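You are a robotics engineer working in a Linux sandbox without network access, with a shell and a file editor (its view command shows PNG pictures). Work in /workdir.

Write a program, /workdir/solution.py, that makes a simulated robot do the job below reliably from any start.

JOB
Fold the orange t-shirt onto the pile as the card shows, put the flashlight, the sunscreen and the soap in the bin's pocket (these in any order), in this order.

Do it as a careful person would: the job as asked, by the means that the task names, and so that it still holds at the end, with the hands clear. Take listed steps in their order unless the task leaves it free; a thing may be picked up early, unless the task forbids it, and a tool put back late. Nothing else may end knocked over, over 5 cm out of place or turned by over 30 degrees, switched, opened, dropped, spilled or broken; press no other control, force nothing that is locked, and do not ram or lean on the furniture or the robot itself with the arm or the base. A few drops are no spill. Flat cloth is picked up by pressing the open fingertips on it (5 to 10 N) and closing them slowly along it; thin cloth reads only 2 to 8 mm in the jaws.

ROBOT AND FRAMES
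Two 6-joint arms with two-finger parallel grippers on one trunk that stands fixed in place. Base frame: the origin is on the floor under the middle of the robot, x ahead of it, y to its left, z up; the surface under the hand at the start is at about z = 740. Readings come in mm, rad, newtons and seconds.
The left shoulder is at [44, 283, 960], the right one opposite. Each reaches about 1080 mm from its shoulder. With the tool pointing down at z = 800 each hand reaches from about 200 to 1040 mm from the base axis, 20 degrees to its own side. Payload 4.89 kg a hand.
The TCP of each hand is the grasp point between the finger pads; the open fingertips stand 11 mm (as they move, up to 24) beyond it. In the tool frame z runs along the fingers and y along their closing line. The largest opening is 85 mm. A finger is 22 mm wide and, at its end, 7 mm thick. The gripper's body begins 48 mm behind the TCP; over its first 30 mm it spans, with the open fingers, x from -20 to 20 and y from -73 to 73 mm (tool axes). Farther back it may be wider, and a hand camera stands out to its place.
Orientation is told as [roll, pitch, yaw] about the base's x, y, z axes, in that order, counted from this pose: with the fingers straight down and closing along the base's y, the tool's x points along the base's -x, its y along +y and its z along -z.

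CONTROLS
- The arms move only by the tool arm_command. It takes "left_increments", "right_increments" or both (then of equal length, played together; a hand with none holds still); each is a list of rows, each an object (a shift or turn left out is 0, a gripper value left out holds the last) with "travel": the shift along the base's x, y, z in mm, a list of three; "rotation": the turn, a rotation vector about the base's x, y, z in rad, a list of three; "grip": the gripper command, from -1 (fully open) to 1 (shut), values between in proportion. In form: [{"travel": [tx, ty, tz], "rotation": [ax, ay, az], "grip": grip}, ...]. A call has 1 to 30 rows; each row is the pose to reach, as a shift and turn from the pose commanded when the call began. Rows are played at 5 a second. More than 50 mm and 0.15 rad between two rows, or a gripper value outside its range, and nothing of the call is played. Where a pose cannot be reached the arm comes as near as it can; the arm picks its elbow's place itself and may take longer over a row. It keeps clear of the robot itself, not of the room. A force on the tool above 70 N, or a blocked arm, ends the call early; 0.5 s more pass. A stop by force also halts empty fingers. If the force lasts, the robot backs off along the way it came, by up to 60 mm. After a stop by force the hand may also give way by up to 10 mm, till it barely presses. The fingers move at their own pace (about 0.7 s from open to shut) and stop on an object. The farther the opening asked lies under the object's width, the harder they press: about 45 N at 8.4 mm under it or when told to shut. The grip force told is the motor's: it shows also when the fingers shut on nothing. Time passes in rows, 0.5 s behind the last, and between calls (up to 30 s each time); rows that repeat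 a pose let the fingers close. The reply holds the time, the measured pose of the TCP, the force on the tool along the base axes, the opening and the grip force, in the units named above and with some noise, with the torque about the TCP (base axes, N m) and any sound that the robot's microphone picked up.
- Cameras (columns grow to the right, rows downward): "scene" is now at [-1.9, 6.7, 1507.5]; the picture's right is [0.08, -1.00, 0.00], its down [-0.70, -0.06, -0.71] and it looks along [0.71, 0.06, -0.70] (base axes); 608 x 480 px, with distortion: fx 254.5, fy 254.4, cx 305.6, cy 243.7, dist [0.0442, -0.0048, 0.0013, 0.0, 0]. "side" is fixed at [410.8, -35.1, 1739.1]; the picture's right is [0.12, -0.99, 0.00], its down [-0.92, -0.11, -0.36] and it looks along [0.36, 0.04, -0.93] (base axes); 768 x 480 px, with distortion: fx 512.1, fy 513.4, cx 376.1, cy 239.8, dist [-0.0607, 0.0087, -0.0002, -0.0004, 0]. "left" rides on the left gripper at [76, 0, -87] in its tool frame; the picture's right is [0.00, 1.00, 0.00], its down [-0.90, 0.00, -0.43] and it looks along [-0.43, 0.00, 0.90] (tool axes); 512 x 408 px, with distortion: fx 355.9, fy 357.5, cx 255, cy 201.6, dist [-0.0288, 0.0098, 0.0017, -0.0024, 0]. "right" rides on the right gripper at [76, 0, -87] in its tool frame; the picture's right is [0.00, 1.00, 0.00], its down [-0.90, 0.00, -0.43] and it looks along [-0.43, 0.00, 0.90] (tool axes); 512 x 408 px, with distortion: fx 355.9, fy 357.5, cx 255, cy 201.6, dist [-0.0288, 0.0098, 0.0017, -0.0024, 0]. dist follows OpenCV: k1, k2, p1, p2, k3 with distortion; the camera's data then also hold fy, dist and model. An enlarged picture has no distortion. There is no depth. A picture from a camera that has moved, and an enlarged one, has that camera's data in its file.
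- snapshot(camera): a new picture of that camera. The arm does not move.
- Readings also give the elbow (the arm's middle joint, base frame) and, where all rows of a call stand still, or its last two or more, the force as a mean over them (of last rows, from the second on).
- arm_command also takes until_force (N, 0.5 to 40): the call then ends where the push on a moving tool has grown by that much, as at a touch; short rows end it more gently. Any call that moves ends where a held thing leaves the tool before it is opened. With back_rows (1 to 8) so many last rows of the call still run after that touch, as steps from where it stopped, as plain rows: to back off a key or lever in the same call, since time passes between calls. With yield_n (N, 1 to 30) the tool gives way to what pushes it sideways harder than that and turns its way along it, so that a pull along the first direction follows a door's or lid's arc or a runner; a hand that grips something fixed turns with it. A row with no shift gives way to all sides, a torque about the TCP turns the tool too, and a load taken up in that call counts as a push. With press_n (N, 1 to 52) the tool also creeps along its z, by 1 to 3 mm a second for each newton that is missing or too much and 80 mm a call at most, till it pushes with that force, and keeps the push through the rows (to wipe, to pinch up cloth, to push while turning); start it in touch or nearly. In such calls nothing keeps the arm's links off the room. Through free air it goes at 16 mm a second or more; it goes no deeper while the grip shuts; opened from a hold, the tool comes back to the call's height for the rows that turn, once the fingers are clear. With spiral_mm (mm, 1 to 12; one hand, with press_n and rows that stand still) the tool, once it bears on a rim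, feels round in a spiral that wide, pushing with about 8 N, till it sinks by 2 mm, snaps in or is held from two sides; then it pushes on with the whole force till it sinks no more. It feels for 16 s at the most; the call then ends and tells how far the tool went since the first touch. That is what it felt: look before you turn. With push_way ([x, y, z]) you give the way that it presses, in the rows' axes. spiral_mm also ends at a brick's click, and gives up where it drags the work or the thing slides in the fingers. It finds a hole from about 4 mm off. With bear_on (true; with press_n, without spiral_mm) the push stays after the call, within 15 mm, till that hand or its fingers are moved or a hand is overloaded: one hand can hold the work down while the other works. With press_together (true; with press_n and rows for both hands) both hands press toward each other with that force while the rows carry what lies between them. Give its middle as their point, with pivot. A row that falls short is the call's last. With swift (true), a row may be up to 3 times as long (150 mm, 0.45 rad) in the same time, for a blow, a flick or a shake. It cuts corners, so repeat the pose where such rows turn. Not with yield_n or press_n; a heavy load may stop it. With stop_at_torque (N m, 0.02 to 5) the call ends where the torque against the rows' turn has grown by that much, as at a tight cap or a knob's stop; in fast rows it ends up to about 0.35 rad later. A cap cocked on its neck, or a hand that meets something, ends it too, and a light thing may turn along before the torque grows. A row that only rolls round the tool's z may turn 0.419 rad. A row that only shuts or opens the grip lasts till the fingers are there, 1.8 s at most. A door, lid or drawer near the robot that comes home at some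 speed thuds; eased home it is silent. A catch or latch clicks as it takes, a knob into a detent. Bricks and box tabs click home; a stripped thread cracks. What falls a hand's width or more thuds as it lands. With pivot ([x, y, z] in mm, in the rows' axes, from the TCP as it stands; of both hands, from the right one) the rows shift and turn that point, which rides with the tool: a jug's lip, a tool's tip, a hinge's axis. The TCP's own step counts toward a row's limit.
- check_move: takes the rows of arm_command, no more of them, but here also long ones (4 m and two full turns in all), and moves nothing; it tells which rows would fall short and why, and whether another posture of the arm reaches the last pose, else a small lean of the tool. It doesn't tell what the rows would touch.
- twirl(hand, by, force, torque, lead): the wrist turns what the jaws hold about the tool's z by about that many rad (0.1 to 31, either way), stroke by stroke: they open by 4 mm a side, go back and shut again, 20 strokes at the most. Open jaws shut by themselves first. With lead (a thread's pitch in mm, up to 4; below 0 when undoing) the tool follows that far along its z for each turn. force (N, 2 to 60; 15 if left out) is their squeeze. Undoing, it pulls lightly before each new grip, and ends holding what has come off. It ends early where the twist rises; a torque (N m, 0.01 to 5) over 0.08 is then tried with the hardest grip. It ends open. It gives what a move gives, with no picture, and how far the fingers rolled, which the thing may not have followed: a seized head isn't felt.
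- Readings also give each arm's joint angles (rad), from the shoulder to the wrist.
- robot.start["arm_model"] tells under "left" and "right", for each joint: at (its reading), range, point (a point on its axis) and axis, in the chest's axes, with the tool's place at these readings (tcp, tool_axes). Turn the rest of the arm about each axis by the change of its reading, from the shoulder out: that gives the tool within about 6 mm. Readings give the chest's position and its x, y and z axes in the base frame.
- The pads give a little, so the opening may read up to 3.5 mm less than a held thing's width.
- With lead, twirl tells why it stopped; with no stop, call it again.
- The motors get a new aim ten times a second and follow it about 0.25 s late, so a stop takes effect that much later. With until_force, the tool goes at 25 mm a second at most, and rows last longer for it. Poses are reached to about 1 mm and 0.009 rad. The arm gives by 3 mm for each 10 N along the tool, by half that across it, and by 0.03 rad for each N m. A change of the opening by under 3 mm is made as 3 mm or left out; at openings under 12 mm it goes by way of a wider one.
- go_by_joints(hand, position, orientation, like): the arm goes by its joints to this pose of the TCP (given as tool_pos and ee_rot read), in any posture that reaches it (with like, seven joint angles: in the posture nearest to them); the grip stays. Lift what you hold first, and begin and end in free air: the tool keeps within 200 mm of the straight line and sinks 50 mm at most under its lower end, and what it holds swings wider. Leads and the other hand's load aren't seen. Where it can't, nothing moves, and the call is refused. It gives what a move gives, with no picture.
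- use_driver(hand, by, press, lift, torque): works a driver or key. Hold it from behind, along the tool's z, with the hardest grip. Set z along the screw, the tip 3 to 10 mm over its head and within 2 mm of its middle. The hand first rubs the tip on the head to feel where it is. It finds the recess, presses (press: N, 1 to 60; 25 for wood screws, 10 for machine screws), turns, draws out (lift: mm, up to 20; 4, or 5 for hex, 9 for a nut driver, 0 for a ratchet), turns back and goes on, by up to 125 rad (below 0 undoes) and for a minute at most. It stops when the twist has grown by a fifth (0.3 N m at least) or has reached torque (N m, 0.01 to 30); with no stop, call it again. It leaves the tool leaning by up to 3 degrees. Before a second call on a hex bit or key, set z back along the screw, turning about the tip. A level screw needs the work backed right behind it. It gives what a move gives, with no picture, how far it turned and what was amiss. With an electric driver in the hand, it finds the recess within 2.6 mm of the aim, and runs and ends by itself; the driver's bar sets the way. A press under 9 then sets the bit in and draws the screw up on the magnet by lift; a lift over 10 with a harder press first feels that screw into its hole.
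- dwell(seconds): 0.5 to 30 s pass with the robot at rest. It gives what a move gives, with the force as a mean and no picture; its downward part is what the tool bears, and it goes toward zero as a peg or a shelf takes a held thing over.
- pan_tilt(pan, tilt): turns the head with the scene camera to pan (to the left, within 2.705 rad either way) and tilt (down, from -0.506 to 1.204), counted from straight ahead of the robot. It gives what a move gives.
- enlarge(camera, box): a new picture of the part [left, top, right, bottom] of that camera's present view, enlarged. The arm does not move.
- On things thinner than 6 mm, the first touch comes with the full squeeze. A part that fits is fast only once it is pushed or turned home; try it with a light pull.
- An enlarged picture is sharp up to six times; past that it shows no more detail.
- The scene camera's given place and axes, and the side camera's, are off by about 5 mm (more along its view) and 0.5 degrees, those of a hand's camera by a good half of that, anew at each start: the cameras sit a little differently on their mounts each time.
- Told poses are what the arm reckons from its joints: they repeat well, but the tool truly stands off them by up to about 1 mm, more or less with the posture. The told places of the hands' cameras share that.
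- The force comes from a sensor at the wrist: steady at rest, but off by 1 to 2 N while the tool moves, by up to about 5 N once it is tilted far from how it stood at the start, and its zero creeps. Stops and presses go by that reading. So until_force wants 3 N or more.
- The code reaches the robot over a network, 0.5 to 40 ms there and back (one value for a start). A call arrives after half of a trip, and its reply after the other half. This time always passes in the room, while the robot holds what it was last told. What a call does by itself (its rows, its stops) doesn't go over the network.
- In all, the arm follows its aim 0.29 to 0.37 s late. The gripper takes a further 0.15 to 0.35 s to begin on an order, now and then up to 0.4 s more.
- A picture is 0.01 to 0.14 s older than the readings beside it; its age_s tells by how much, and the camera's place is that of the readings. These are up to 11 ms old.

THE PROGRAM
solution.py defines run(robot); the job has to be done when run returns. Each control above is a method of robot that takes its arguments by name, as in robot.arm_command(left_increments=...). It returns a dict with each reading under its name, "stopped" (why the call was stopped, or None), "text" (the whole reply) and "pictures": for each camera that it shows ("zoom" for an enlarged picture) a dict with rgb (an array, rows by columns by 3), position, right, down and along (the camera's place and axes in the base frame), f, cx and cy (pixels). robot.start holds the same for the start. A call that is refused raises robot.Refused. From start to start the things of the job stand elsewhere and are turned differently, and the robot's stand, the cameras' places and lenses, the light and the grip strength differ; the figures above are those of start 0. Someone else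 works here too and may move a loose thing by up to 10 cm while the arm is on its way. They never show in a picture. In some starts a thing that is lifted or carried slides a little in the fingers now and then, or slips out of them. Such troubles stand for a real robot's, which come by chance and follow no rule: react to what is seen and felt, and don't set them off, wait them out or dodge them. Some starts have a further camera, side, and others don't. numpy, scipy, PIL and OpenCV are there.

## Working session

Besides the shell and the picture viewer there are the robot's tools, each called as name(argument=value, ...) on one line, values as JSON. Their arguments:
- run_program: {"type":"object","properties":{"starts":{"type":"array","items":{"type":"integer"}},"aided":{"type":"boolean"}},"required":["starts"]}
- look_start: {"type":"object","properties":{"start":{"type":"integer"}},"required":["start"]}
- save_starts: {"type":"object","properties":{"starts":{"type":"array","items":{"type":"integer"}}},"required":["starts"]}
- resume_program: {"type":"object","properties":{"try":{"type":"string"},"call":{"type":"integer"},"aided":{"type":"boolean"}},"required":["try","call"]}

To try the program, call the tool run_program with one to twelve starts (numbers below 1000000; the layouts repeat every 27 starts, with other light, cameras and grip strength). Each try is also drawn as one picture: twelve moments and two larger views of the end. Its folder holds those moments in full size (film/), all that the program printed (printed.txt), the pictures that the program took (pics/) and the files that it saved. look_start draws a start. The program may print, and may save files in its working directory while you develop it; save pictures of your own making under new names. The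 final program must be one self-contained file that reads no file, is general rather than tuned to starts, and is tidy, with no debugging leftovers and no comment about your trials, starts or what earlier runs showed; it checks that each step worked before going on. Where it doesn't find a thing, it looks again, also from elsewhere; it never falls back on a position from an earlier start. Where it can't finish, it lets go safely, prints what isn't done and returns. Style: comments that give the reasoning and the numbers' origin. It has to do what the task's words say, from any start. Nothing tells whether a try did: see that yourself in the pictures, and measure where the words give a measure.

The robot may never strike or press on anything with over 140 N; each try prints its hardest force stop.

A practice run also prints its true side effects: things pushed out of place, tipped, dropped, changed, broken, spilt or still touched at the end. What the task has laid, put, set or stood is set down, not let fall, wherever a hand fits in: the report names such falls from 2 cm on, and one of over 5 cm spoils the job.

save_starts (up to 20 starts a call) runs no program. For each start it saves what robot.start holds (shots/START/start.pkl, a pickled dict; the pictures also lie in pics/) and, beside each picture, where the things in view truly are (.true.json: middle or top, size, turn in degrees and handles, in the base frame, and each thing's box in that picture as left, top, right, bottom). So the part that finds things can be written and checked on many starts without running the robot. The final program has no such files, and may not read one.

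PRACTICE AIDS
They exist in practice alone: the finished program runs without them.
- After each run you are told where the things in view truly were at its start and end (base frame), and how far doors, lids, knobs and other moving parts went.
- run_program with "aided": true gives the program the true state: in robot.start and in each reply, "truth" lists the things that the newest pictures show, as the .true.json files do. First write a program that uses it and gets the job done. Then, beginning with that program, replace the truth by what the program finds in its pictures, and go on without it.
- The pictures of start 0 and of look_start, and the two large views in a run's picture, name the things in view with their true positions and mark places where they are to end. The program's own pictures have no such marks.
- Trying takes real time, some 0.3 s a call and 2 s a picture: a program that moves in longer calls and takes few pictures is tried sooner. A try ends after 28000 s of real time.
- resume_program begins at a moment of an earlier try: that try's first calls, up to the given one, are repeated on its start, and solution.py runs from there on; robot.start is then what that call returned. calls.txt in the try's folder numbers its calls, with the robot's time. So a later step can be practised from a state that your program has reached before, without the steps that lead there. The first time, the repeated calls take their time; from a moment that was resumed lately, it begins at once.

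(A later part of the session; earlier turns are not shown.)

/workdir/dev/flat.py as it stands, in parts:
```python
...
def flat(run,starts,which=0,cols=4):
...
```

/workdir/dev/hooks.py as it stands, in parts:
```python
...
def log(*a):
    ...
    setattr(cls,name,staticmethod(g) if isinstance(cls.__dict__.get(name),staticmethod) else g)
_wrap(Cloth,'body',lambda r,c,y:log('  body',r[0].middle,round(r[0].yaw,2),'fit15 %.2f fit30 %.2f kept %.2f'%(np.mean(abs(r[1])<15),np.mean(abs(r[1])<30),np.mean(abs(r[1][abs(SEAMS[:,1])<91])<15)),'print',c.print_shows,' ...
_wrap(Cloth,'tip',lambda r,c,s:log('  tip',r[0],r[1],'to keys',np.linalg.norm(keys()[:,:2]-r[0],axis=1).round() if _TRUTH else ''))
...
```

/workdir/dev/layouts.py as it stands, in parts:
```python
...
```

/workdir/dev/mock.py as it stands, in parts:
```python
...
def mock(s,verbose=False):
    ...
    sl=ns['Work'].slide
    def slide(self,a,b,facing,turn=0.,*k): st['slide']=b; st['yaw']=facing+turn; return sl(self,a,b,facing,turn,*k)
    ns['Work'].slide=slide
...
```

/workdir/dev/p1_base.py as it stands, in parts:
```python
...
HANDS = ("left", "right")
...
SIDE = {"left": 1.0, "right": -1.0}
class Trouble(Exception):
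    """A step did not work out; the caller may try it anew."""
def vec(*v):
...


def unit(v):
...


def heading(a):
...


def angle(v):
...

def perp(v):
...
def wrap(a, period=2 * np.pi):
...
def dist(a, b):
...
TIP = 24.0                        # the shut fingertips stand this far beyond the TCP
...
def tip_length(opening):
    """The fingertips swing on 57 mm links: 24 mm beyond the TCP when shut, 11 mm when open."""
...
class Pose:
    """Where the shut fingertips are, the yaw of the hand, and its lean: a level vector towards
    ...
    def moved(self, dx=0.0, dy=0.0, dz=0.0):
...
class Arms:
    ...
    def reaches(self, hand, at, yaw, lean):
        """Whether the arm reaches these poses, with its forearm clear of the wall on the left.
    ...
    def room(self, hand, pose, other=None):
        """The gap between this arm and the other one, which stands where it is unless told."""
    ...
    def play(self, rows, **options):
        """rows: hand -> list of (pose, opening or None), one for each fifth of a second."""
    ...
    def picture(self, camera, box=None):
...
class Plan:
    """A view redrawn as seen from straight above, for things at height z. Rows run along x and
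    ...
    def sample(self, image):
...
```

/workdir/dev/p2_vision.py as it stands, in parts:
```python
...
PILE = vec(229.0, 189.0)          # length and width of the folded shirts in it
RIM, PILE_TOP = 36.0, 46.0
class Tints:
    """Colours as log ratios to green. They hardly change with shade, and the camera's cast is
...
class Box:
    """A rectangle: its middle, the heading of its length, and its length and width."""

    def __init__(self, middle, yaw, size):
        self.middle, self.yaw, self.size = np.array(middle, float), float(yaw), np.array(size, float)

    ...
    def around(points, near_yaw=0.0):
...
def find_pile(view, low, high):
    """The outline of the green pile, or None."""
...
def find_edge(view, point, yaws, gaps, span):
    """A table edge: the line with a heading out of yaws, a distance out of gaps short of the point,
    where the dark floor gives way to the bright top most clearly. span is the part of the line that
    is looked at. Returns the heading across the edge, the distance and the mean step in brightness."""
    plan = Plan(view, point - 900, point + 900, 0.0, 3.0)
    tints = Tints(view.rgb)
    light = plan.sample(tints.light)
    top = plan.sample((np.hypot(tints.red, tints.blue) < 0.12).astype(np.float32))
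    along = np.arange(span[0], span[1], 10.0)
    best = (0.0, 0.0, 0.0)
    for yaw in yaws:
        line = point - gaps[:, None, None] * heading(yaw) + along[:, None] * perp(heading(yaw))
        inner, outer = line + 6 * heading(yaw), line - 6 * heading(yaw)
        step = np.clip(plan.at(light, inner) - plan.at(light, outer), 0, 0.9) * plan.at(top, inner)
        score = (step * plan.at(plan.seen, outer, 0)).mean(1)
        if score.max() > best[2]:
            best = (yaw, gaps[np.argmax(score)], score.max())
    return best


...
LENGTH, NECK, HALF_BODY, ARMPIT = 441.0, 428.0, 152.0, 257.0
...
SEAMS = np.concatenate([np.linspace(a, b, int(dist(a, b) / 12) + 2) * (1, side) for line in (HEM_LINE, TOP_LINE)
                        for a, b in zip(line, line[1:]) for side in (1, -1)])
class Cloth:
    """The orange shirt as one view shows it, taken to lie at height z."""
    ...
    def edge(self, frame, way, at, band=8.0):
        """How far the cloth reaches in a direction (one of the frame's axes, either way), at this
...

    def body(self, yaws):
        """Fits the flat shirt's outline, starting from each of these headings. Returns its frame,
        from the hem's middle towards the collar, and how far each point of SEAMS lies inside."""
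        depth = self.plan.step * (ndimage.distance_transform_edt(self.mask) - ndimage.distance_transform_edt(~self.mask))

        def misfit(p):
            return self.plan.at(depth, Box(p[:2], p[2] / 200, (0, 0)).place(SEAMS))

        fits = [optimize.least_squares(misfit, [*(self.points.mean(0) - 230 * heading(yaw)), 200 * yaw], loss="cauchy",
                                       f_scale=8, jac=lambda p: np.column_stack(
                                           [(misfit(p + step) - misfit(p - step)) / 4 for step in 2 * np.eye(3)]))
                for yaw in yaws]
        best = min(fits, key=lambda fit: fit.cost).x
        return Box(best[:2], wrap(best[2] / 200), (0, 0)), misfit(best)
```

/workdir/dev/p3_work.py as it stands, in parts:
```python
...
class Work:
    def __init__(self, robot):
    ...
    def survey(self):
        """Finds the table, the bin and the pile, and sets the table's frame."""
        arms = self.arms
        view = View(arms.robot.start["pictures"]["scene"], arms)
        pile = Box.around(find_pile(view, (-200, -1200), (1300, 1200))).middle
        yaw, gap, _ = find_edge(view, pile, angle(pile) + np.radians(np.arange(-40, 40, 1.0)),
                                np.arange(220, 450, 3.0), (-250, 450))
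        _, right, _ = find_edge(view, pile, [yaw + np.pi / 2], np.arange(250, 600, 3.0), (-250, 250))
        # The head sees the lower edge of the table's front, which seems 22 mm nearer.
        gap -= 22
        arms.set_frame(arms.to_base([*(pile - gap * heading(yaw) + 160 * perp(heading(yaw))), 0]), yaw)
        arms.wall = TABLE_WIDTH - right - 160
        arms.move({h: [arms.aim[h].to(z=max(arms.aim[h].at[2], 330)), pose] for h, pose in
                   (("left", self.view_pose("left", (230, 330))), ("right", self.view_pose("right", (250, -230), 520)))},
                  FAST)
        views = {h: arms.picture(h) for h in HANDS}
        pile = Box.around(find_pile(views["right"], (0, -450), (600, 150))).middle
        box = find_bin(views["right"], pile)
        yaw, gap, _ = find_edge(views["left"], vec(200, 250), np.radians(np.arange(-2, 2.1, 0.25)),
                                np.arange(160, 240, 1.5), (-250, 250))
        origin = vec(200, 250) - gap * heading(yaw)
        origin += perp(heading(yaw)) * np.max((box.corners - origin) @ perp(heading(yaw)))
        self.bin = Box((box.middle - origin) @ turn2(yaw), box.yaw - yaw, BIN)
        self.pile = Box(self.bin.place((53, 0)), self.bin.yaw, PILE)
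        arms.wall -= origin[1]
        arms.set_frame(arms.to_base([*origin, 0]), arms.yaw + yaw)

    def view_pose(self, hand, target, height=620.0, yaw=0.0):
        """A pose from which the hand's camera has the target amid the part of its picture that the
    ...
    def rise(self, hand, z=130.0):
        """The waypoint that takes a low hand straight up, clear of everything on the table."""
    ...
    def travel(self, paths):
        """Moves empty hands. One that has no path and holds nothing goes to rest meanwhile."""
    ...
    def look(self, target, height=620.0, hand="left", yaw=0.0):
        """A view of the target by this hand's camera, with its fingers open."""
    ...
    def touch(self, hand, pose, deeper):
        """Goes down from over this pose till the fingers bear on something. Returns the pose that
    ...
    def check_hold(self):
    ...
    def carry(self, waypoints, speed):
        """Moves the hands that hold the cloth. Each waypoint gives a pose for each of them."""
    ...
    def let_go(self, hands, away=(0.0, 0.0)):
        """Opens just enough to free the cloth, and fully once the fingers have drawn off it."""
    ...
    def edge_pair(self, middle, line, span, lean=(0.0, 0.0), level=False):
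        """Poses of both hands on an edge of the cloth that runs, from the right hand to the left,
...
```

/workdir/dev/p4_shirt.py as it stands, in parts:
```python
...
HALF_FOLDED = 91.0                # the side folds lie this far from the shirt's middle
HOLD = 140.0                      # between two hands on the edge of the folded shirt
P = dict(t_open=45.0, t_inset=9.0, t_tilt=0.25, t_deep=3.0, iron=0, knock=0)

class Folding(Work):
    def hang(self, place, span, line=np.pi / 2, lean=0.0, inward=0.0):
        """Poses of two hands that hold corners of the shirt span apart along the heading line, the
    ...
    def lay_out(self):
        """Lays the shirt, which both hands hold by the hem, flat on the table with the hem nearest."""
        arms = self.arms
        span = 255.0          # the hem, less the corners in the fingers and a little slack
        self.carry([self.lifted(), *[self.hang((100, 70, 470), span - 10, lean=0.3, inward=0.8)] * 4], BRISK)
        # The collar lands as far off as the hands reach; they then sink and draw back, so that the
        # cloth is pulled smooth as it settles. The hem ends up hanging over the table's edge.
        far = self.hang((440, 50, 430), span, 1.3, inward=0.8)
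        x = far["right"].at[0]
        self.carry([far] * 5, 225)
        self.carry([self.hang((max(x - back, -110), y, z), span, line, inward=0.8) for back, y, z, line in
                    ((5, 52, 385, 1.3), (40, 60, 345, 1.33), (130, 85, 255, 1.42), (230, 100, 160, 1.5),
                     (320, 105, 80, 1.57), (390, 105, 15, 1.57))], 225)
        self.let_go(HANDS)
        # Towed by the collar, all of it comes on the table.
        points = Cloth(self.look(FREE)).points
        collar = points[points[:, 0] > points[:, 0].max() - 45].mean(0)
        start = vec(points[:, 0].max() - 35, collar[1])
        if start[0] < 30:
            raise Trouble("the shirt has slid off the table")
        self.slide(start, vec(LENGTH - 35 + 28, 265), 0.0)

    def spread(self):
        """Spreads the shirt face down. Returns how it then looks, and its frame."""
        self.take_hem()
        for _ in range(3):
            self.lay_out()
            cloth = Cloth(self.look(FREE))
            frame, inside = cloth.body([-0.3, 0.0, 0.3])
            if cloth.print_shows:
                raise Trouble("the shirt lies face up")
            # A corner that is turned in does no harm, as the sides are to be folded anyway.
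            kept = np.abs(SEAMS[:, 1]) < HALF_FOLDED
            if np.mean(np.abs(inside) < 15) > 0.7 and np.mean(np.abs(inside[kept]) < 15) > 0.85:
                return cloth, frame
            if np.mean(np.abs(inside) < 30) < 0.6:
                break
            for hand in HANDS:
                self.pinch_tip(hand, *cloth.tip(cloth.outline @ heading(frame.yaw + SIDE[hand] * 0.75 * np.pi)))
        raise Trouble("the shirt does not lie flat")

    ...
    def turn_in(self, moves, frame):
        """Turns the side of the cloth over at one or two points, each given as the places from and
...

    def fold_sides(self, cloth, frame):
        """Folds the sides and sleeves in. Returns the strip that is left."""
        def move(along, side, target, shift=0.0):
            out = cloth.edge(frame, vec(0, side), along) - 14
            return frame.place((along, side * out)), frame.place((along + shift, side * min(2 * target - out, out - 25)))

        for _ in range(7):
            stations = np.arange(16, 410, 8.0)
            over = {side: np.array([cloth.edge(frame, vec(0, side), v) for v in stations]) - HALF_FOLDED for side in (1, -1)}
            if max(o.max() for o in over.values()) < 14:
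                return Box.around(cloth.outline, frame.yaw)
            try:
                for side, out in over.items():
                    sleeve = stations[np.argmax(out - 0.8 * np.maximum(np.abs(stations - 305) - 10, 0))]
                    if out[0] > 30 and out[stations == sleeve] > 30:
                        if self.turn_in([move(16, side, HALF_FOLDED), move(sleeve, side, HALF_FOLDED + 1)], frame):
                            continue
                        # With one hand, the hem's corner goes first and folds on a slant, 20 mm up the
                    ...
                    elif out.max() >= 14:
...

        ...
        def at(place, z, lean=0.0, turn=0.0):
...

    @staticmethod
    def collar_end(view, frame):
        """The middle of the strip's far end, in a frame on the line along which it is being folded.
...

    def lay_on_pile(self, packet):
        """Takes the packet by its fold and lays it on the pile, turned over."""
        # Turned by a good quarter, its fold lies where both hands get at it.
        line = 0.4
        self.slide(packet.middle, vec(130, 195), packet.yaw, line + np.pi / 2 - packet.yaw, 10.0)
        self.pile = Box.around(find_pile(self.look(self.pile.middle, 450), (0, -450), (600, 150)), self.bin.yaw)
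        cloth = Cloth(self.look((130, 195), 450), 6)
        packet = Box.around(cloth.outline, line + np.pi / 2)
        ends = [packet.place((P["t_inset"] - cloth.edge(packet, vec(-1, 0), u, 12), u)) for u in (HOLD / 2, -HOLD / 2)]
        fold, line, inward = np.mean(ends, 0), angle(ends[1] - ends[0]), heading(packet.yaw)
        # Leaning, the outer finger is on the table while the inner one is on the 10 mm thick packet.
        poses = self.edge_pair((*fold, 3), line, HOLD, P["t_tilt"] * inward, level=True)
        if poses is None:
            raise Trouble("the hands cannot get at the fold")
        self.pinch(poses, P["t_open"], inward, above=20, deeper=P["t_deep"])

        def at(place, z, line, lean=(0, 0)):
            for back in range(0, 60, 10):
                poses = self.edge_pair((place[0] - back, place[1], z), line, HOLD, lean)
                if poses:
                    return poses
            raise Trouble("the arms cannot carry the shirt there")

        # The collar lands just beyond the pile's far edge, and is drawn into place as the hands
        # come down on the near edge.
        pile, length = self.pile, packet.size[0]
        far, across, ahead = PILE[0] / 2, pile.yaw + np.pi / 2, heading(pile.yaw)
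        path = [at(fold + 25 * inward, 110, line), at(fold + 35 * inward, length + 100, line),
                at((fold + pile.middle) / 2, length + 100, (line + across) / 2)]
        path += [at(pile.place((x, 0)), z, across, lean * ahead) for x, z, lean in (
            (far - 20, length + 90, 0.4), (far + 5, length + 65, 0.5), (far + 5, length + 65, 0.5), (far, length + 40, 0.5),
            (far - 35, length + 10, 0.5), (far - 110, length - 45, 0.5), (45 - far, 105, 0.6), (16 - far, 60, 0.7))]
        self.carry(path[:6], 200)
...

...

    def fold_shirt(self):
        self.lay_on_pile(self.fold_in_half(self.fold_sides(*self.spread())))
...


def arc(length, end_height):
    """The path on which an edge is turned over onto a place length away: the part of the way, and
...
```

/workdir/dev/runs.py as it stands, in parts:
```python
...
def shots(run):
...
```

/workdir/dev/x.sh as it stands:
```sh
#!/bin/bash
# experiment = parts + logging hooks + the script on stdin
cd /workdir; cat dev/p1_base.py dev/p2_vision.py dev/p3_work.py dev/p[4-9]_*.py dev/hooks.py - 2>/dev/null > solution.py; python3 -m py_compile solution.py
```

```bash
cd /workdir/dev; mkdir -p old/v14; cp p[1-4]*.py hooks.py old/v14/
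python3 - <<'EOF'
import re
def sub(f,a,b,n=1):
    s=open(f).read(); assert s.count(a)>=1,(f,a); open(f,'w').write(s.replace(a,b) if n==0 else s.replace(a,b,n))
sub('p2_vision.py','''    plan = Plan(view, point - 900, point + 900, 0.0, 3.0)
    tints = Tints(view.rgb)
    light = plan.sample(tints.light)
    top = plan.sample((np.hypot(tints.red, tints.blue) < 0.12).astype(np.float32))
''','''    fine = gaps[1] - gaps[0]
    plan = Plan(view, point - 300 * fine, point + 300 * fine, 0.0, fine)
    tints = Tints(view.rgb)
    light, seen = plan.sample(tints.light), ndimage.binary_erosion(plan.seen, iterations=3)
    top = plan.sample((np.hypot(tints.red, tints.blue) < 0.12).astype(np.float32))
''')
sub('p2_vision.py','''line + 6 * heading(yaw), line - 6 * heading(yaw)''','''line + 2 * fine * heading(yaw), line - 2 * fine * heading(yaw)''')
sub('p2_vision.py','''        step = np.clip(plan.at(light, inner) - plan.at(light, outer), 0, 0.9) * plan.at(top, inner)
        score = (step * plan.at(plan.seen, outer, 0)).mean(1)''','''        step = np.clip(plan.at(light, inner) - plan.at(light, outer), 0, 1.5) * plan.at(top, inner)
        score = (step * plan.at(seen, outer, 0)).mean(1)''')
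sub('p2_vision.py','''    def body(self, yaws):
        """Fits the flat shirt's outline, starting from each of these headings. Returns its frame,
        from the hem's middle towards the collar, and how far each point of SEAMS lies inside."""
''','''    def body(self, yaws, right=HALF_BODY, left=HALF_BODY):
        """Fits the flat shirt's outline, folded in to these half widths, starting from each of these
        headings. Returns its frame, from the hem's middle towards the collar, and how far each
        point of SEAMS lies inside."""
        seams = np.column_stack([SEAMS[:, 0], np.clip(SEAMS[:, 1], -right, left)])
''')
sub('p2_vision.py','''(0, 0)).place(SEAMS))''','''(0, 0)).place(seams))''')
sub('p3_work.py','self.view_pose("left", (230, 330))','self.view_pose("left", (170, 300))')
s=open('p3_work.py').read()
i=s.index('    def slide(self')
s=s[:i]+'''    def press_path(self, hand, places, yaws, height):
        """Poses that keep both open fingertips on the cloth along these places and yaws, or along
        the reverse yaws; None if the hand does not reach them."""
        for tilt in sorted(np.arange(-0.8, 0.81, 0.1), key=abs):
            z = height + 11 * abs(np.sin(tilt)) - (TIP - tip_length(85.0)) * np.cos(tilt)
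            for flip in sorted(np.pi * np.arange(-3, 4), key=lambda flip: abs(flip + yaws.mean() + 0.5 * SIDE[hand])):
                path = [Pose((*place, z), yaw, tilt * heading(yaw)) for place, yaw in zip(places, yaws + flip)]
                if all(self.arms.reaches(hand, p.at, p.yaw, p.lean) for p in (*path, path[0].moved(dz=80), path[-1].moved(dz=40))):
                    return path
        return None

    def slide(self, frames, spots=((0, 0),), facing=0.0, height=0.0):
        """Slides the cloth from the first of these frames through the others. The open fingertips
        press on it at one or two spots of the frame, side by side across the heading facing. Cloth
        holds on the pads and on itself better than on what it lies on, so it follows as one piece."""
        arms = self.arms
        steps = [Box(a.middle + s * (b.middle - a.middle), a.yaw + s * (b.yaw - a.yaw), (0, 0))
                 for a, b in zip(frames, frames[1:]) for s in np.linspace(0, 1, 5)]
        yaws = facing + np.array([step.yaw for step in steps])
        for hands in ([("right", "left")] if len(spots) == 2 else [("left",), ("right",)]):
            paths = {h: self.press_path(h, [step.place(spot) for step in steps], yaws, height) for h, spot in zip(hands, spots)}
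            if all(paths.values()):
                self.travel({h: [(self.rise(h), 85.0), path[0].moved(dz=80), (path[0].moved(dz=22), 85.0, 200)]
                             for h, path in paths.items()})
                for hand, path in paths.items():
                    dz = self.touch(hand, path[0], 2.2).at[2] - path[0].at[2]
                    paths[hand] = [pose.moved(dz=dz) for pose in (*path, path[-1], path[-1].moved(dz=40))]
                arms.move(paths, 130)
                return
        raise Trouble("the hands cannot slide the shirt there")


'''
open('p3_work.py','w').write(s)

sub('p4_shirt.py','''P = dict(t_open=45.0, t_inset=9.0, t_tilt=0.25, t_deep=3.0, iron=0, knock=0)''','''LANE = 130.0                      # y of the shirt's middle where both hands work on it, next to the bin
BITE = 32.0                       # so much of an overhanging end goes between the pads
P = dict(tilt=1.2, sweep=45.0, over=40.0, knock=0)''')
sub('p4_shirt.py','''        # The collar lands as far off as the hands reach; they then sink and draw back, so that the
        # cloth is pulled smooth as it settles. The hem ends up hanging over the table's edge.
        far = self.hang((440, 50, 430), span, 1.3, inward=0.8)''','''        # The collar lands far off; the hands then sink and draw back, so that the cloth is pulled
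        # smooth as it settles. The hem ends up hanging over the table's edge.
        far = self.hang((320, 50, 430), span, 1.3, inward=0.8)''')
sub('p4_shirt.py','''        # Towed by the collar, all of it comes on the table.''','''        # Towed by the collar, all of it comes on the table, whose edge combs the hem out.''')
sub('p4_shirt.py','''self.slide(start, vec(LENGTH - 35 + 28, 265), 0.0)''','''self.slide([Box(start, 0, (0, 0)), Box((LENGTH - 35 + 24, 260), 0, (0, 0))])''')
sub('p4_shirt.py','''            kept = np.abs(SEAMS[:, 1]) < HALF_FOLDED
            if np.mean(np.abs(inside) < 15) > 0.7 and np.mean(np.abs(inside[kept]) < 15) > 0.85:''','''            kept = np.abs(SEAMS[:, 1]) < HALF_FOLDED
            if np.mean(np.abs(inside) < 15) > 0.7 and np.mean(np.abs(inside[kept]) < 22) > 0.85:''')
s=open('p4_shirt.py').read()
i=s.index('    def fold_sides('); j=s.index('    @staticmethod\n    def collar_end'); k=s.index('    def lay_on_pile'); l=s.index('    def fold_shirt')
s=s[:i]+'''    def fold_side(self, cloth, frame, side):
        """Turns in what lies beyond the fold's line on this side. Returns whether there was any."""
        def move(along, shift=0.0):
            out = cloth.edge(frame, vec(0, side), along) - 14
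            return frame.place((along, side * out)), frame.place((along + shift, side * min(2 * HALF_FOLDED - out, out - 25)))

        stations = np.arange(16, 410, 8.0)
        out = np.array([cloth.edge(frame, vec(0, side), along) for along in stations]) - HALF_FOLDED
        sleeve = np.argmax(out - 0.8 * np.maximum(np.abs(stations - 305) - 10, 0))
        try:
            if out[0] > 30 and out[sleeve] > 30:
                if not self.turn_in([move(stations[0]), move(stations[sleeve])], frame):
                    # With one hand, the hem's corner goes first and folds on a slant, 20 mm up the
                    # shirt, so that it does not drag the sleeve; the sleeve then straightens the fold.
                    self.turn_in([move(stations[0], 20)], frame)
                    self.turn_in([move(stations[sleeve], 8)], frame)
            elif out.max() > 14:
                self.turn_in([move(stations[np.argmax(ndimage.uniform_filter1d(np.maximum(out, 0), 3))])], frame)
        except Trouble as trouble:
            print("folding a side:", trouble)
            self.let_go(list(self.bulk))
        return out.max() > 14

    def fold_sides(self, cloth, frame):
        """Folds the sides and sleeves in. Returns the strip that is left."""
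        self.fold_side(cloth, frame, -1)
        # That makes room to slide the shirt towards the bin, where both hands reach its left side.
        lane = Box((24, LANE), 0, (0, 0))
        self.slide([frame, lane], ((105, 0), (335, 0)), np.pi / 2)
        cloth = Cloth(self.look(lane.place((LENGTH / 2, 60))), 5)
        frame = cloth.body([0.0], right=HALF_FOLDED)[0]
        for _ in range(6):
            if not any(self.fold_side(cloth, frame, side) for side in (1, -1)):
                return Box.around(cloth.outline, frame.yaw)
            cloth = Cloth(self.look(frame.place((LENGTH / 2, 0))), 5)
        raise Trouble("the sides will not stay in")

    def overhang(self, box, turn, spot, height):
        """Slides the cloth, turning it by this much, till its near end juts out over the table's
        edge. Returns how it then looks, and its rectangle."""
        for _ in range(3):
            goal = Box((box.size[0] / 2 - P["over"], LANE + 10 * bool(turn)), box.yaw + turn - wrap(box.yaw + turn, np.pi), box.size)
            # While it turns, its corners need 150 mm all round.
            way = [Box((max(box.middle[0], 160), 165), goal.yaw, box.size)] if turn else []
            self.slide([box, *way, goal], [spot], np.pi / 2 * bool(turn), height)
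            cloth = Cloth(self.look(goal.middle, 340 + 0.55 * box.size[0]), 5)
            box, turn = Box.around(cloth.outline), 0.0
            if abs(box.size[0] / 2 - box.middle[0] - P["over"]) < 12 and abs(box.yaw) < 0.1:
                return cloth, box
        raise Trouble("the shirt will not slide to the table's edge")

    def bite(self, cloth, box):
        """Takes the overhanging end with both hands, one finger under it and one over it: unlike a
        pinch, that gets all layers. Returns the middle between the hands, the heading from the
        right one to the left, and how deep they hold."""
        ends = [box.place((-cloth.edge(box, vec(-1, 0), u, 10), u)) for u in (-HOLD / 2, HOLD / 2)]
        end, line = np.mean(ends, 0), angle(ends[1] - ends[0])
        ahead = -perp(heading(line))
        depth = min(BITE, -8 - max(e[0] for e in ends))

        def lower_tip(along, z, tilt):
            short = TIP - tip_length(85.0)
            place = end + (along + 42.5 * np.cos(tilt) + short * np.sin(tilt)) * ahead
            return self.pair(place, z + 42.5 * np.sin(tilt) - short * np.cos(tilt), line, tilt * ahead)

        # The lower finger comes down beyond the end, goes under it and lifts it level.
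        tilt = P["tilt"]
        way = [lower_tip(-15, 90, 0.7), lower_tip(-22, -34, tilt - 0.1), lower_tip(depth, -36, tilt), lower_tip(depth, 7, tilt)]
        self.travel({h: [(self.rise(h), 85.0), way[0][h]] for h in HANDS})
        self.carry(way[1:], 200)
        self.arms.play({h: [(way[-1][h], 0.0)] for h in HANDS})
        self.bulk = {h: angle(ahead) - way[-1][h].yaw for h in HANDS}
        self.check_hold()
        return end + depth * ahead, line, depth

    def pair(self, place, z, line, lean):
        poses = self.edge_pair((*place, z), line, HOLD, lean)
        if poses is None:
            raise Trouble("the arms cannot hold the shirt at %s" % place.round())
        return poses

    def lay_end(self, ahead):
        """Lets go of a bitten end. It stands up between the fingers, and the near one lays it flat."""
        arms = self.arms
        arms.move({h: [(arms.aim[h], 26.0), (arms.aim[h].moved(*(P["sweep"] * ahead), 3), 26.0, 120)] for h in HANDS})
        self.let_go(HANDS)

    def fold_in_half(self, strip):
        """Folds the hem up to the shoulders. Returns the packet."""
        cloth, strip = self.overhang(strip, 0.0, (-70, 0), 0.0)
        hem, line, depth = self.bite(cloth, strip)
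        ahead = heading(strip.yaw)
        # Where the hands hold, the shoulders end 14 mm short of the collar's points.
        short = 14 + depth
        reach = strip.size[0] - short - depth

        # The right hand may not reach the shoulders; the strip is then drawn back as far as is needed.
        def within_reach(pull):
            poses = self.edge_pair((*(hem + (reach + P["sweep"] - pull) * ahead), 25), line, HOLD)
            return poses and max(np.linalg.norm(pose.lean) for pose in poses.values()) < 0.8

        start = hem - next((pull for pull in range(0, 170, 20) if within_reach(pull)), 170) * ahead
        rising = [self.pair(start + s * reach * ahead, max(z, 50), line, 0.5 * ahead) for s, z in arc(reach, 20.0)[1:4]]
        self.carry([self.pair(start + 12 * ahead, 45, line, 0.5 * ahead), *rising], 200)

        # Any slack at one hand has turned the strip on the way. With the hem upright, both hand
        # cameras see where the collar has come to lie.
        frame = Box(start + reach / 2 * ahead, strip.yaw, (0, 0))
        top = frame.place(np.mean([self.collar_end(self.arms.picture(h), frame) for h in HANDS], 0))
        turn = wrap(angle(top - start) - strip.yaw)
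        ahead = heading(strip.yaw + turn)
        goal = top - short * ahead
        self.carry([self.pair(frame.middle + (2 * s - 1) * (goal - frame.middle), z, line + turn, (0.9 - 1.2 * s) * ahead)
                    for s, z in arc(reach, 20.0)[4:]], 200)
        self.lay_end(ahead)
        packet = Box.around(Cloth(self.look(goal - 70 * ahead, 450), 8).outline, strip.yaw + turn)
        if np.any(np.abs(packet.size - PILE) > 40):
            raise Trouble("the folded shirt measures %s" % packet.size.round())
        return packet

'''+s[j:k]+'''    def lay_on_pile(self, packet):
        """Lays the packet on the pile, turned over. It is carried by its open end: hung from its
        fold, the sides would unroll."""
        self.pile = pile = Box.around(find_pile(self.look(self.pile.middle, 450), (0, -450), (600, 150)), self.bin.yaw)
        cloth, packet = self.overhang(packet, np.pi, (0, 0), 10.0)
        end, line, depth = self.bite(cloth, packet)
        ahead = heading(packet.yaw)
        fold = packet.place((packet.size[0] / 2, 0))
        hanging = dist(fold, end)
        # Up round its fold, over to the pile's near edge, and down round the fold again.
        path = [self.pair(fold - hanging * np.cos(a) * ahead, hanging * np.sin(a) + lift, line, lean * ahead)
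                for a, lift, lean in ((0.6, 10, 0.9), (1.0, 15, 0.6), (1.4, 85, 0.3))]
        ahead, across = heading(pile.yaw), pile.yaw + np.pi / 2
        near = pile.place((-packet.size[0] / 2, 0))
        path += [self.pair(near, PILE_TOP + hanging + 45, across, 0.1 * ahead)] * 3
        self.carry(path, 200)
        self.carry([self.pair(near + hanging * along * ahead, PILE_TOP + 18 + (hanging - 18) * up, across, -0.3 * along * ahead)
                    for along, up in ((0, 1.02), (0.25, 0.85), (0.6, 0.62), (0.87, 0.3), (1, 0))], 150)
        self.lay_end(ahead)

    def square_up(self):
        """Slides the folded shirt till it lies square on the pile."""
        for _ in range(3):
            cloth = Cloth(self.look(self.pile.middle, 450), PILE_TOP + 8)
            packet = Box.around(cloth.outline, self.pile.yaw)
            if dist(packet.middle, self.pile.middle) < 6 and abs(packet.yaw - self.pile.yaw) < 0.04:
                break
            # The cloth gives by 4 mm before it slides.
            goal = Box(self.pile.middle + 4 * unit(self.pile.middle - packet.middle), self.pile.yaw, PILE)
            self.slide([packet, goal], height=PILE_TOP + 10)

'''+s[l:]
open('p4_shirt.py','w').write(s)
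sub('hooks.py',"lambda r,c,y:log","lambda r,c,*y:log")
EOF
cat mock.py
```

```text
"whole program on a kinematic robot with scripted shapes"
import sys,traceback,time
from dry import *
import layouts
def mock(s,verbose=False):
    ns=load(); g=type('G',(),ns); Box=ns['Box']; vec=ns['vec']; heading=ns['heading']
    A0,b,T=layouts.arms_for(s)
    r=Robot(s,None); w=ns['Folding'](r) if 'Job' not in ns else ns['Job'](r); A=w.arms
    A.set_frame(A0.origin,A0.yaw); A.wall=A0.wall; w.bin=Box(b.middle,b.yaw,ns['BIN']); w.pile=Box(w.bin.place((53,0)),b.yaw,ns['PILE'])
    half=[(0,153),(257,152),(243,195),(333,245),(396,128),(441,49),(428,0)]; shirt=np.array(half+[(v,-u) for v,u in half[-2::-1]],float)
    strip=np.array([(0,91),(413,91),(441,49),(428,0),(441,-49),(413,-91),(0,-91)],float)
    st={'n':{}}
    def shape():
        f=sys._getframe(2); who=f.f_code.co_name; k=st['n'][who]=st['n'].get(who,-1)+1
        if who=='take_hem':
            c=A.from_base(T['orange t-shirt']['centre'])[:2]
            return [c+np.array([(-90,-70),(100,-80),(20,120),(-100,30)]),np.array([(95,60),(200,150),(240,430),(100,250)]),np.array([(250,40),(360,520),(200,400),(60,230)])][k%3]
        if who=='lay_out': return Box((-90,210),0,(0,0)).place(shirt)
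        if who=='spread': return Box((25,235),0.08,(0,0)).place(shirt)
        if who=='fold_sides': return Box((25,235),0.08,(0,0)).place(strip)
        if who=='fold_in_half': return Box((15,st['slide'][1]),0,(0,0)).place(strip) if k%2==0 else Box(st['top']-(115,0),0,(230,188)).corners
        if who=='lay_on_pile': return Box(st['slide'],st['yaw'],(230,188)).corners
        if who=='square_up': return Box(w.pile.middle+(10,8)*np.array(k==0),w.pile.yaw+0.08*(k==0),(230,188)).corners
    def init(c,view,z=3.):
        c.plan=ns['Plan'](view,(-160,-460),(600,720),z); m=np.zeros(c.plan.seen.shape,np.uint8)
        cv2.fillPoly(m,[((shape()-c.plan.low)/2)[:,::-1].round().astype(np.int32)],1); c.mask=m>0; c.area=m.sum()*4; c.print_shows=False; c.whole=True
        c.points=c.plan.xy[c.mask]; c.outline=c.plan.outline(c.mask)
    ns['Cloth'].__init__=init
    sl=ns['Work'].slide
    def slide(self,a,b,facing,turn=0.,*k): st['slide']=b; st['yaw']=facing+turn; return sl(self,a,b,facing,turn,*k)
    ns['Work'].slide=slide
    def ce(v,f): st['top']=f.place((232,-10)); return (232,-10)
    ns['Folding'].collar_end=staticmethod(ce); ns['find_pile']=lambda *a:w.pile.corners
    play=ns['Arms'].play; bad=[]
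    def checked(self,rows,**o):
        who=[f.name for f in traceback.extract_stack()[:-1] if f.name not in('move','go','carry','mock','<module>')][-4:]
        for i in range(len(next(iter(rows.values())))):
            p={h:rows[h][i][0] if h in rows else self.aim[h] for h in ns['HANDS']}
            rm=self.room('left',p['left'],p['right'])
            if rm<-5 and verbose: print(i,round(rm),[(p[h].at.round(),round(p[h].yaw,1),p[h].lean) for h in p])
            if rm<-5: bad.append(('room',*who,round(rm,-1)))
            for h in rows:
                self.STRETCH=815
                if not self.reaches(h,p[h].at,p[h].yaw,p[h].lean): bad.append(('reach',*who,h))
                self.STRETCH=803
        return play(self,rows,**o)
    ns['Arms'].play=checked
    t=time.time()
    try: w.fold_shirt(); res='ok'
    except Exception as e: res=' '.join(f.name for f in traceback.extract_tb(e.__traceback__)[1:])+': '+repr(e)
    L=open('log.txt').read()
    print(s,res,'t=%.0f'%r.st['t'],'cpu %.1f'%(time.time()-t),'turn_in calls',L.count('carry<turn_in'),sorted(set(bad)))
    if verbose: print(L)
if __name__=='__main__':
    for s in (map(int,sys.argv[1].split(',')) if len(sys.argv)>1 else range(27)): mock(s,len(sys.argv)>2)
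```

```bash
cd /workdir/dev; python3 - <<'EOF'
import re
def sub(f,a,b,n=1):
    s=open(f).read(); assert s.count(a)>=1,(f,a); open(f,'w').write(s.replace(a,b) if n==0 else s.replace(a,b,n))
sub('p2_vision.py','def __init__(self, middle, yaw, size):','def __init__(self, middle, yaw=0.0, size=(0, 0)):')
for f in ('p2_vision.py','p3_work.py','p4_shirt.py'):
    s=open(f).read(); s=s.replace(', 0, (0, 0))',')').replace(', (0, 0))\n',')\n').replace(', (0, 0)).place','.place'.join([')',''])).replace(', (0, 0)), misfit','), misfit'); open(f,'w').write(s)
sub('mock.py','''        if who=='fold_sides': return Box((25,235),0.08,(0,0)).place(strip)
        if who=='fold_in_half': return Box((15,st['slide'][1]),0,(0,0)).place(strip) if k%2==0 else Box(st['top']-(115,0),0,(230,188)).corners
        if who=='lay_on_pile': return Box(st['slide'],st['yaw'],(230,188)).corners
''','''        if who=='fold_sides': return Box((25,135),0.02).place(np.maximum(shirt,(-1,-91)) if k==0 else strip)
        if who=='overhang': return Box(st['slide']-(220,0)).place(strip) if k==0 else Box(st['slide'],0,(225,188)).corners
        if who=='fold_in_half': return Box(st['top']-(115,0),0,(225,188)).corners
''')
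sub('mock.py',"def slide(self,a,b,facing,turn=0.,*k): st['slide']=b; st['yaw']=facing+turn; return sl(self,a,b,facing,turn,*k)","def slide(self,fr,*k,**kk): st['slide']=fr[-1].middle; return sl(self,fr,*k,**kk)")
EOF
grep -n "(0, 0))" p[234]*.py; python3 mock.py 2>&1 | cut -c1-330
python3 - <<'EOF'
from runs import *
for s in [0,1,2,3,4,5,7,8,9,13,14,17]:
    S=shots(f'/workdir/runs/014_start{s}')
    m,v,k=S[0]
    a=find_edge(v, vec(200, 250), np.radians(np.arange(-2, 2.1, 0.25)),np.arange(160, 240, 1.5), (-250, 250))
    v=[x for x in S if 'take_hem' in x[0]['who']][0][1]
    b=find_edge(v, vec(200, 250), np.radians(np.arange(-2, 2.1, 0.25)),np.arange(160, 240, 1.5), (-250, 250))
    print(s,np.round(a,3),np.round(b,3))
EOF
```

```text
p2_vision.py:57:    def __init__(self, middle, yaw=0.0, size=(0, 0)):
0 fold_shirt spread lay_out slide: AttributeError("'numpy.float64' object has no attribute 'middle'") t=40 cpu 0.5 turn_in calls 0 []
1 fold_shirt spread lay_out slide: AttributeError("'numpy.float64' object has no attribute 'middle'") t=39 cpu 0.5 turn_in calls 0 []
2 fold_shirt spread lay_out slide: AttributeError("'numpy.float64' object has no attribute 'middle'") t=39 cpu 0.5 turn_in calls 0 []
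3 fold_shirt spread lay_out slide: AttributeError("'numpy.float64' object has no attribute 'middle'") t=40 cpu 0.5 turn_in calls 0 []
4 fold_shirt spread lay_out slide: AttributeError("'numpy.float64' object has no attribute 'middle'") t=39 cpu 0.5 turn_in calls 0 []
5 fold_shirt spread lay_out slide: AttributeError("'numpy.float64' object has no attribute 'middle'") t=40 cpu 0.5 turn_in calls 0 []
6 fold_shirt spread lay_out slide: AttributeError("'numpy.float64' object has no attribute 'middle'") t=39 cpu 0.5 turn_in calls 0 []
7 fold_shirt spread lay_out slide: AttributeError("'numpy.float64' object has no attribute 'middle'") t=39 cpu 0.5 turn_in calls 0 []
8 fold_shirt spread lay_out slide: AttributeError("'numpy.float64' object has no attribute 'middle'") t=39 cpu 0.5 turn_in calls 0 []
9 fold_shirt spread lay_out slide: AttributeError("'numpy.float64' object has no attribute 'middle'") t=40 cpu 0.5 turn_in calls 0 []
10 fold_shirt spread take_hem pinch_tip: Trouble('the left hand cannot get at the shirt') t=2 cpu 0.1 turn_in calls 0 []
11 fold_shirt spread lay_out slide: AttributeError("'numpy.float64' object has no attribute 'middle'") t=40 cpu 0.5 turn_in calls 0 []
12 fold_shirt spread lay_out slide: AttributeError("'numpy.float64' object has no attribute 'middle'") t=39 cpu 0.5 turn_in calls 0 []
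13 fold_shirt spread lay_out slide: AttributeError("'numpy.float64' object has no attribute 'middle'") t=39 cpu 0.5 turn_in calls 0 []
14 fold_shirt spread lay_out slide: AttributeError("'numpy.float64' object has no attribute 'middle'") t=39 cpu 0.5 turn_in calls 0 []
15 fold_shirt spread lay_out slide: AttributeError("'numpy.float64' object has no attribute 'middle'") t=39 cpu 0.5 turn_in calls 0 []
16 fold_shirt spread lay_out slide: AttributeError("'numpy.float64' object has no attribute 'middle'") t=40 cpu 0.5 turn_in calls 0 []
17 fold_shirt spread lay_out slide: AttributeError("'numpy.float64' object has no attribute 'middle'") t=40 cpu 0.5 turn_in calls 0 []
18 fold_shirt spread lay_out slide: AttributeError("'numpy.float64' object has no attribute 'middle'") t=39 cpu 0.5 turn_in calls 0 []
19 fold_shirt spread lay_out slide: AttributeError("'numpy.float64' object has no attribute 'middle'") t=39 cpu 0.5 turn_in calls 0 []
20 fold_shirt spread lay_out slide: AttributeError("'numpy.float64' object has no attribute 'middle'") t=40 cpu 0.5 turn_in calls 0 []
21 fold_shirt spread lay_out slide: AttributeError("'numpy.float64' object has no attribute 'middle'") t=40 cpu 0.6 turn_in calls 0 []
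22 fold_shirt spread lay_out slide: AttributeError("'numpy.float64' object has no attribute 'middle'") t=39 cpu 0.5 turn_in calls 0 []
23 fold_shirt spread lay_out slide: AttributeError("'numpy.float64' object has no attribute 'middle'") t=39 cpu 0.5 turn_in calls 0 []
24 fold_shirt spread lay_out slide: AttributeError("'numpy.float64' object has no attribute 'middle'") t=39 cpu 0.5 turn_in calls 0 []
25 fold_shirt spread lay_out slide: AttributeError("'numpy.float64' object has no attribute 'middle'") t=40 cpu 0.5 turn_in calls 0 []
26 fold_shirt spread lay_out slide: AttributeError("'numpy.float64' object has no attribute 'middle'") t=39 cpu 0.5 turn_in calls 0 []
0 [ -0.  209.5   0.6] [ -0.  173.5   0.5]
1 [  0.  205.    0.6] [  0.  172.    0.5]
2 [ -0.  197.5   0.6] [ -0.  166.    0.5]
3 [ -0.  184.    0.5] [  0.  160.    0.1]
4 [ -0.  203.5   0.6] [  0.  199.    0.6]
5 [  0.  214.    0.6] [ -0.  179.5   0.5]
7 [ -0.  203.5   0.6] [ -0.  200.5   0.6]
8 [ -0.  200.5   0.5] [ -0.  199.    0.6]
9 [  0.  226.    0.7] [  0.  193.    0.6]
13 [  0.  206.5   0.6] [ -0.  200.5   0.6]
14 [ -0.  200.5   0.6] [ -0.  166.    0.6]
17 [  0.  203.5   0.5] [ -0.  200.5   0.6]
```

```bash
cd /workdir/dev; grep -n "self.slide" p4_shirt.py; grep -n "Box(" p2_vision.py p3_work.py p4_shirt.py | cut -c1-170
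```

```text
91:        self.slide([Box(start), Box((LENGTH - 35 + 24, 260))])
171:        self.slide([frame, lane], ((105, 0), (335, 0)), np.pi / 2)
187:            self.slide([box, *way, goal], [spot], np.pi / 2 * bool(turn), height)
305:            self.slide([packet, goal], height=PILE_TOP + 10)
p2_vision.py:64:        return Box(middle, yaw, size if abs(np.cos(yaw - np.radians(degrees))) > 0.5 else size[::-1])
p2_vision.py:97:    return Box(box.middle, box.yaw, BIN) if np.all(np.abs(box.size - BIN) < 25) else None
p2_vision.py:168:            return self.plan.at(depth, Box(p[:2], p[2] / 200).place(seams))
p2_vision.py:175:        return Box(best[:2], wrap(best[2] / 200)), misfit(best)
p3_work.py:34:        self.bin = Box((box.middle - origin) @ turn2(yaw), box.yaw - yaw, BIN)
p3_work.py:35:        self.pile = Box(self.bin.place((53, 0)), self.bin.yaw, PILE)
p3_work.py:181:        steps = [Box(a.middle + s * (b.middle - a.middle), a.yaw + s * (b.yaw - a.yaw))
p4_shirt.py:91:        self.slide([Box(start), Box((LENGTH - 35 + 24, 260))])
p4_shirt.py:170:        lane = Box((24, LANE))
p4_shirt.py:184:            goal = Box((box.size[0] / 2 - P["over"], LANE + 10 * bool(turn)), box.yaw + turn - wrap(box.yaw + turn, np.pi), box.size)
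p4_shirt.py:186:            way = [Box((max(box.middle[0], 160), 165), goal.yaw, box.size)] if turn else []
p4_shirt.py:250:        frame = Box(start + reach / 2 * ahead, strip.yaw)
p4_shirt.py:304:            goal = Box(self.pile.middle + 4 * unit(self.pile.middle - packet.middle), self.pile.yaw, PILE)
```

```bash
cd /workdir; cat > dev/e10.py <<'EOF'
def main(robot):
    w=Folding(robot); w.survey(); A=w.arms
    for tilt in (1.0,1.2,1.35):
        P['tilt']=tilt
        class C:
            def edge(s,*a): return 110.0
        log('TILT',tilt)
        try: w.bite(C(),Box((70,LANE),0,(220,190)))
        except Trouble as e: log(e)
        w.bulk={}
        for x in (-60,-120,-170):
            ps=w.pair(vec(x,LANE),45,np.pi/2,vec(0.5,0))
            if tilt==1.2: A.move({h:[ps[h]] for h in HANDS},200); log('   want',x,[A.room('left',ps['left'],ps['right'])])
EOF
dev/x.sh < dev/e10.py; cd dev; python3 mock.py 2>&1 | cut -c1-300
```

```text
0 fold_shirt fold_sides slide slide: Trouble('the hands cannot slide the shirt there') t=56 cpu 1.1 turn_in calls 1 []
1 fold_shirt fold_sides slide slide: Trouble('the hands cannot slide the shirt there') t=53 cpu 0.7 turn_in calls 1 []
2 fold_shirt fold_sides slide slide: Trouble('the hands cannot slide the shirt there') t=61 cpu 1.0 turn_in calls 2 []
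3 fold_shirt fold_sides slide slide: Trouble('the hands cannot slide the shirt there') t=61 cpu 1.0 turn_in calls 2 []
4 fold_shirt fold_sides g: TypeError("<lambda>() got an unexpected keyword argument 'right'") t=62 cpu 0.8 turn_in calls 1 []
5 fold_shirt fold_sides g: TypeError("<lambda>() got an unexpected keyword argument 'right'") t=64 cpu 0.9 turn_in calls 1 []
6 fold_shirt fold_sides slide slide: Trouble('the hands cannot slide the shirt there') t=61 cpu 0.9 turn_in calls 2 []
7 fold_shirt fold_sides slide slide: Trouble('the hands cannot slide the shirt there') t=61 cpu 0.8 turn_in calls 2 []
8 fold_shirt fold_sides slide slide: Trouble('the hands cannot slide the shirt there') t=56 cpu 0.8 turn_in calls 1 []
9 fold_shirt fold_sides slide slide: Trouble('the hands cannot slide the shirt there') t=54 cpu 0.6 turn_in calls 1 []
10 fold_shirt spread take_hem pinch_tip: Trouble('the left hand cannot get at the shirt') t=2 cpu 0.1 turn_in calls 0 []
11 fold_shirt fold_sides slide slide: Trouble('the hands cannot slide the shirt there') t=53 cpu 0.6 turn_in calls 1 []
12 fold_shirt fold_sides slide slide: Trouble('the hands cannot slide the shirt there') t=61 cpu 0.9 turn_in calls 2 []
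13 fold_shirt fold_sides slide slide: Trouble('the hands cannot slide the shirt there') t=53 cpu 0.6 turn_in calls 1 []
14 fold_shirt fold_sides slide slide: Trouble('the hands cannot slide the shirt there') t=61 cpu 0.8 turn_in calls 2 []
15 fold_shirt fold_sides g: TypeError("<lambda>() got an unexpected keyword argument 'right'") t=63 cpu 0.8 turn_in calls 1 []
16 fold_shirt fold_sides slide slide: Trouble('the hands cannot slide the shirt there') t=57 cpu 1.1 turn_in calls 1 []
17 fold_shirt fold_sides slide slide: Trouble('the hands cannot slide the shirt there') t=54 cpu 0.7 turn_in calls 1 []
18 fold_shirt fold_sides slide slide: Trouble('the hands cannot slide the shirt there') t=53 cpu 0.7 turn_in calls 1 []
19 fold_shirt fold_sides slide slide: Trouble('the hands cannot slide the shirt there') t=61 cpu 1.1 turn_in calls 2 []
20 fold_shirt fold_sides g: TypeError("<lambda>() got an unexpected keyword argument 'right'") t=65 cpu 1.2 turn_in calls 1 []
21 fold_shirt fold_sides slide slide: Trouble('the hands cannot slide the shirt there') t=54 cpu 0.7 turn_in calls 1 []
22 fold_shirt fold_sides slide slide: Trouble('the hands cannot slide the shirt there') t=56 cpu 0.9 turn_in calls 1 []
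23 fold_shirt fold_sides g: TypeError("<lambda>() got an unexpected keyword argument 'right'") t=70 cpu 1.2 turn_in calls 2 []
24 fold_shirt fold_sides slide slide: Trouble('the hands cannot slide the shirt there') t=56 cpu 0.9 turn_in calls 1 []
25 fold_shirt fold_sides slide slide: Trouble('the hands cannot slide the shirt there') t=56 cpu 1.0 turn_in calls 1 []
26 fold_shirt fold_sides slide slide: Trouble('the hands cannot slide the shirt there') t=61 cpu 0.9 turn_in calls 2 []
```

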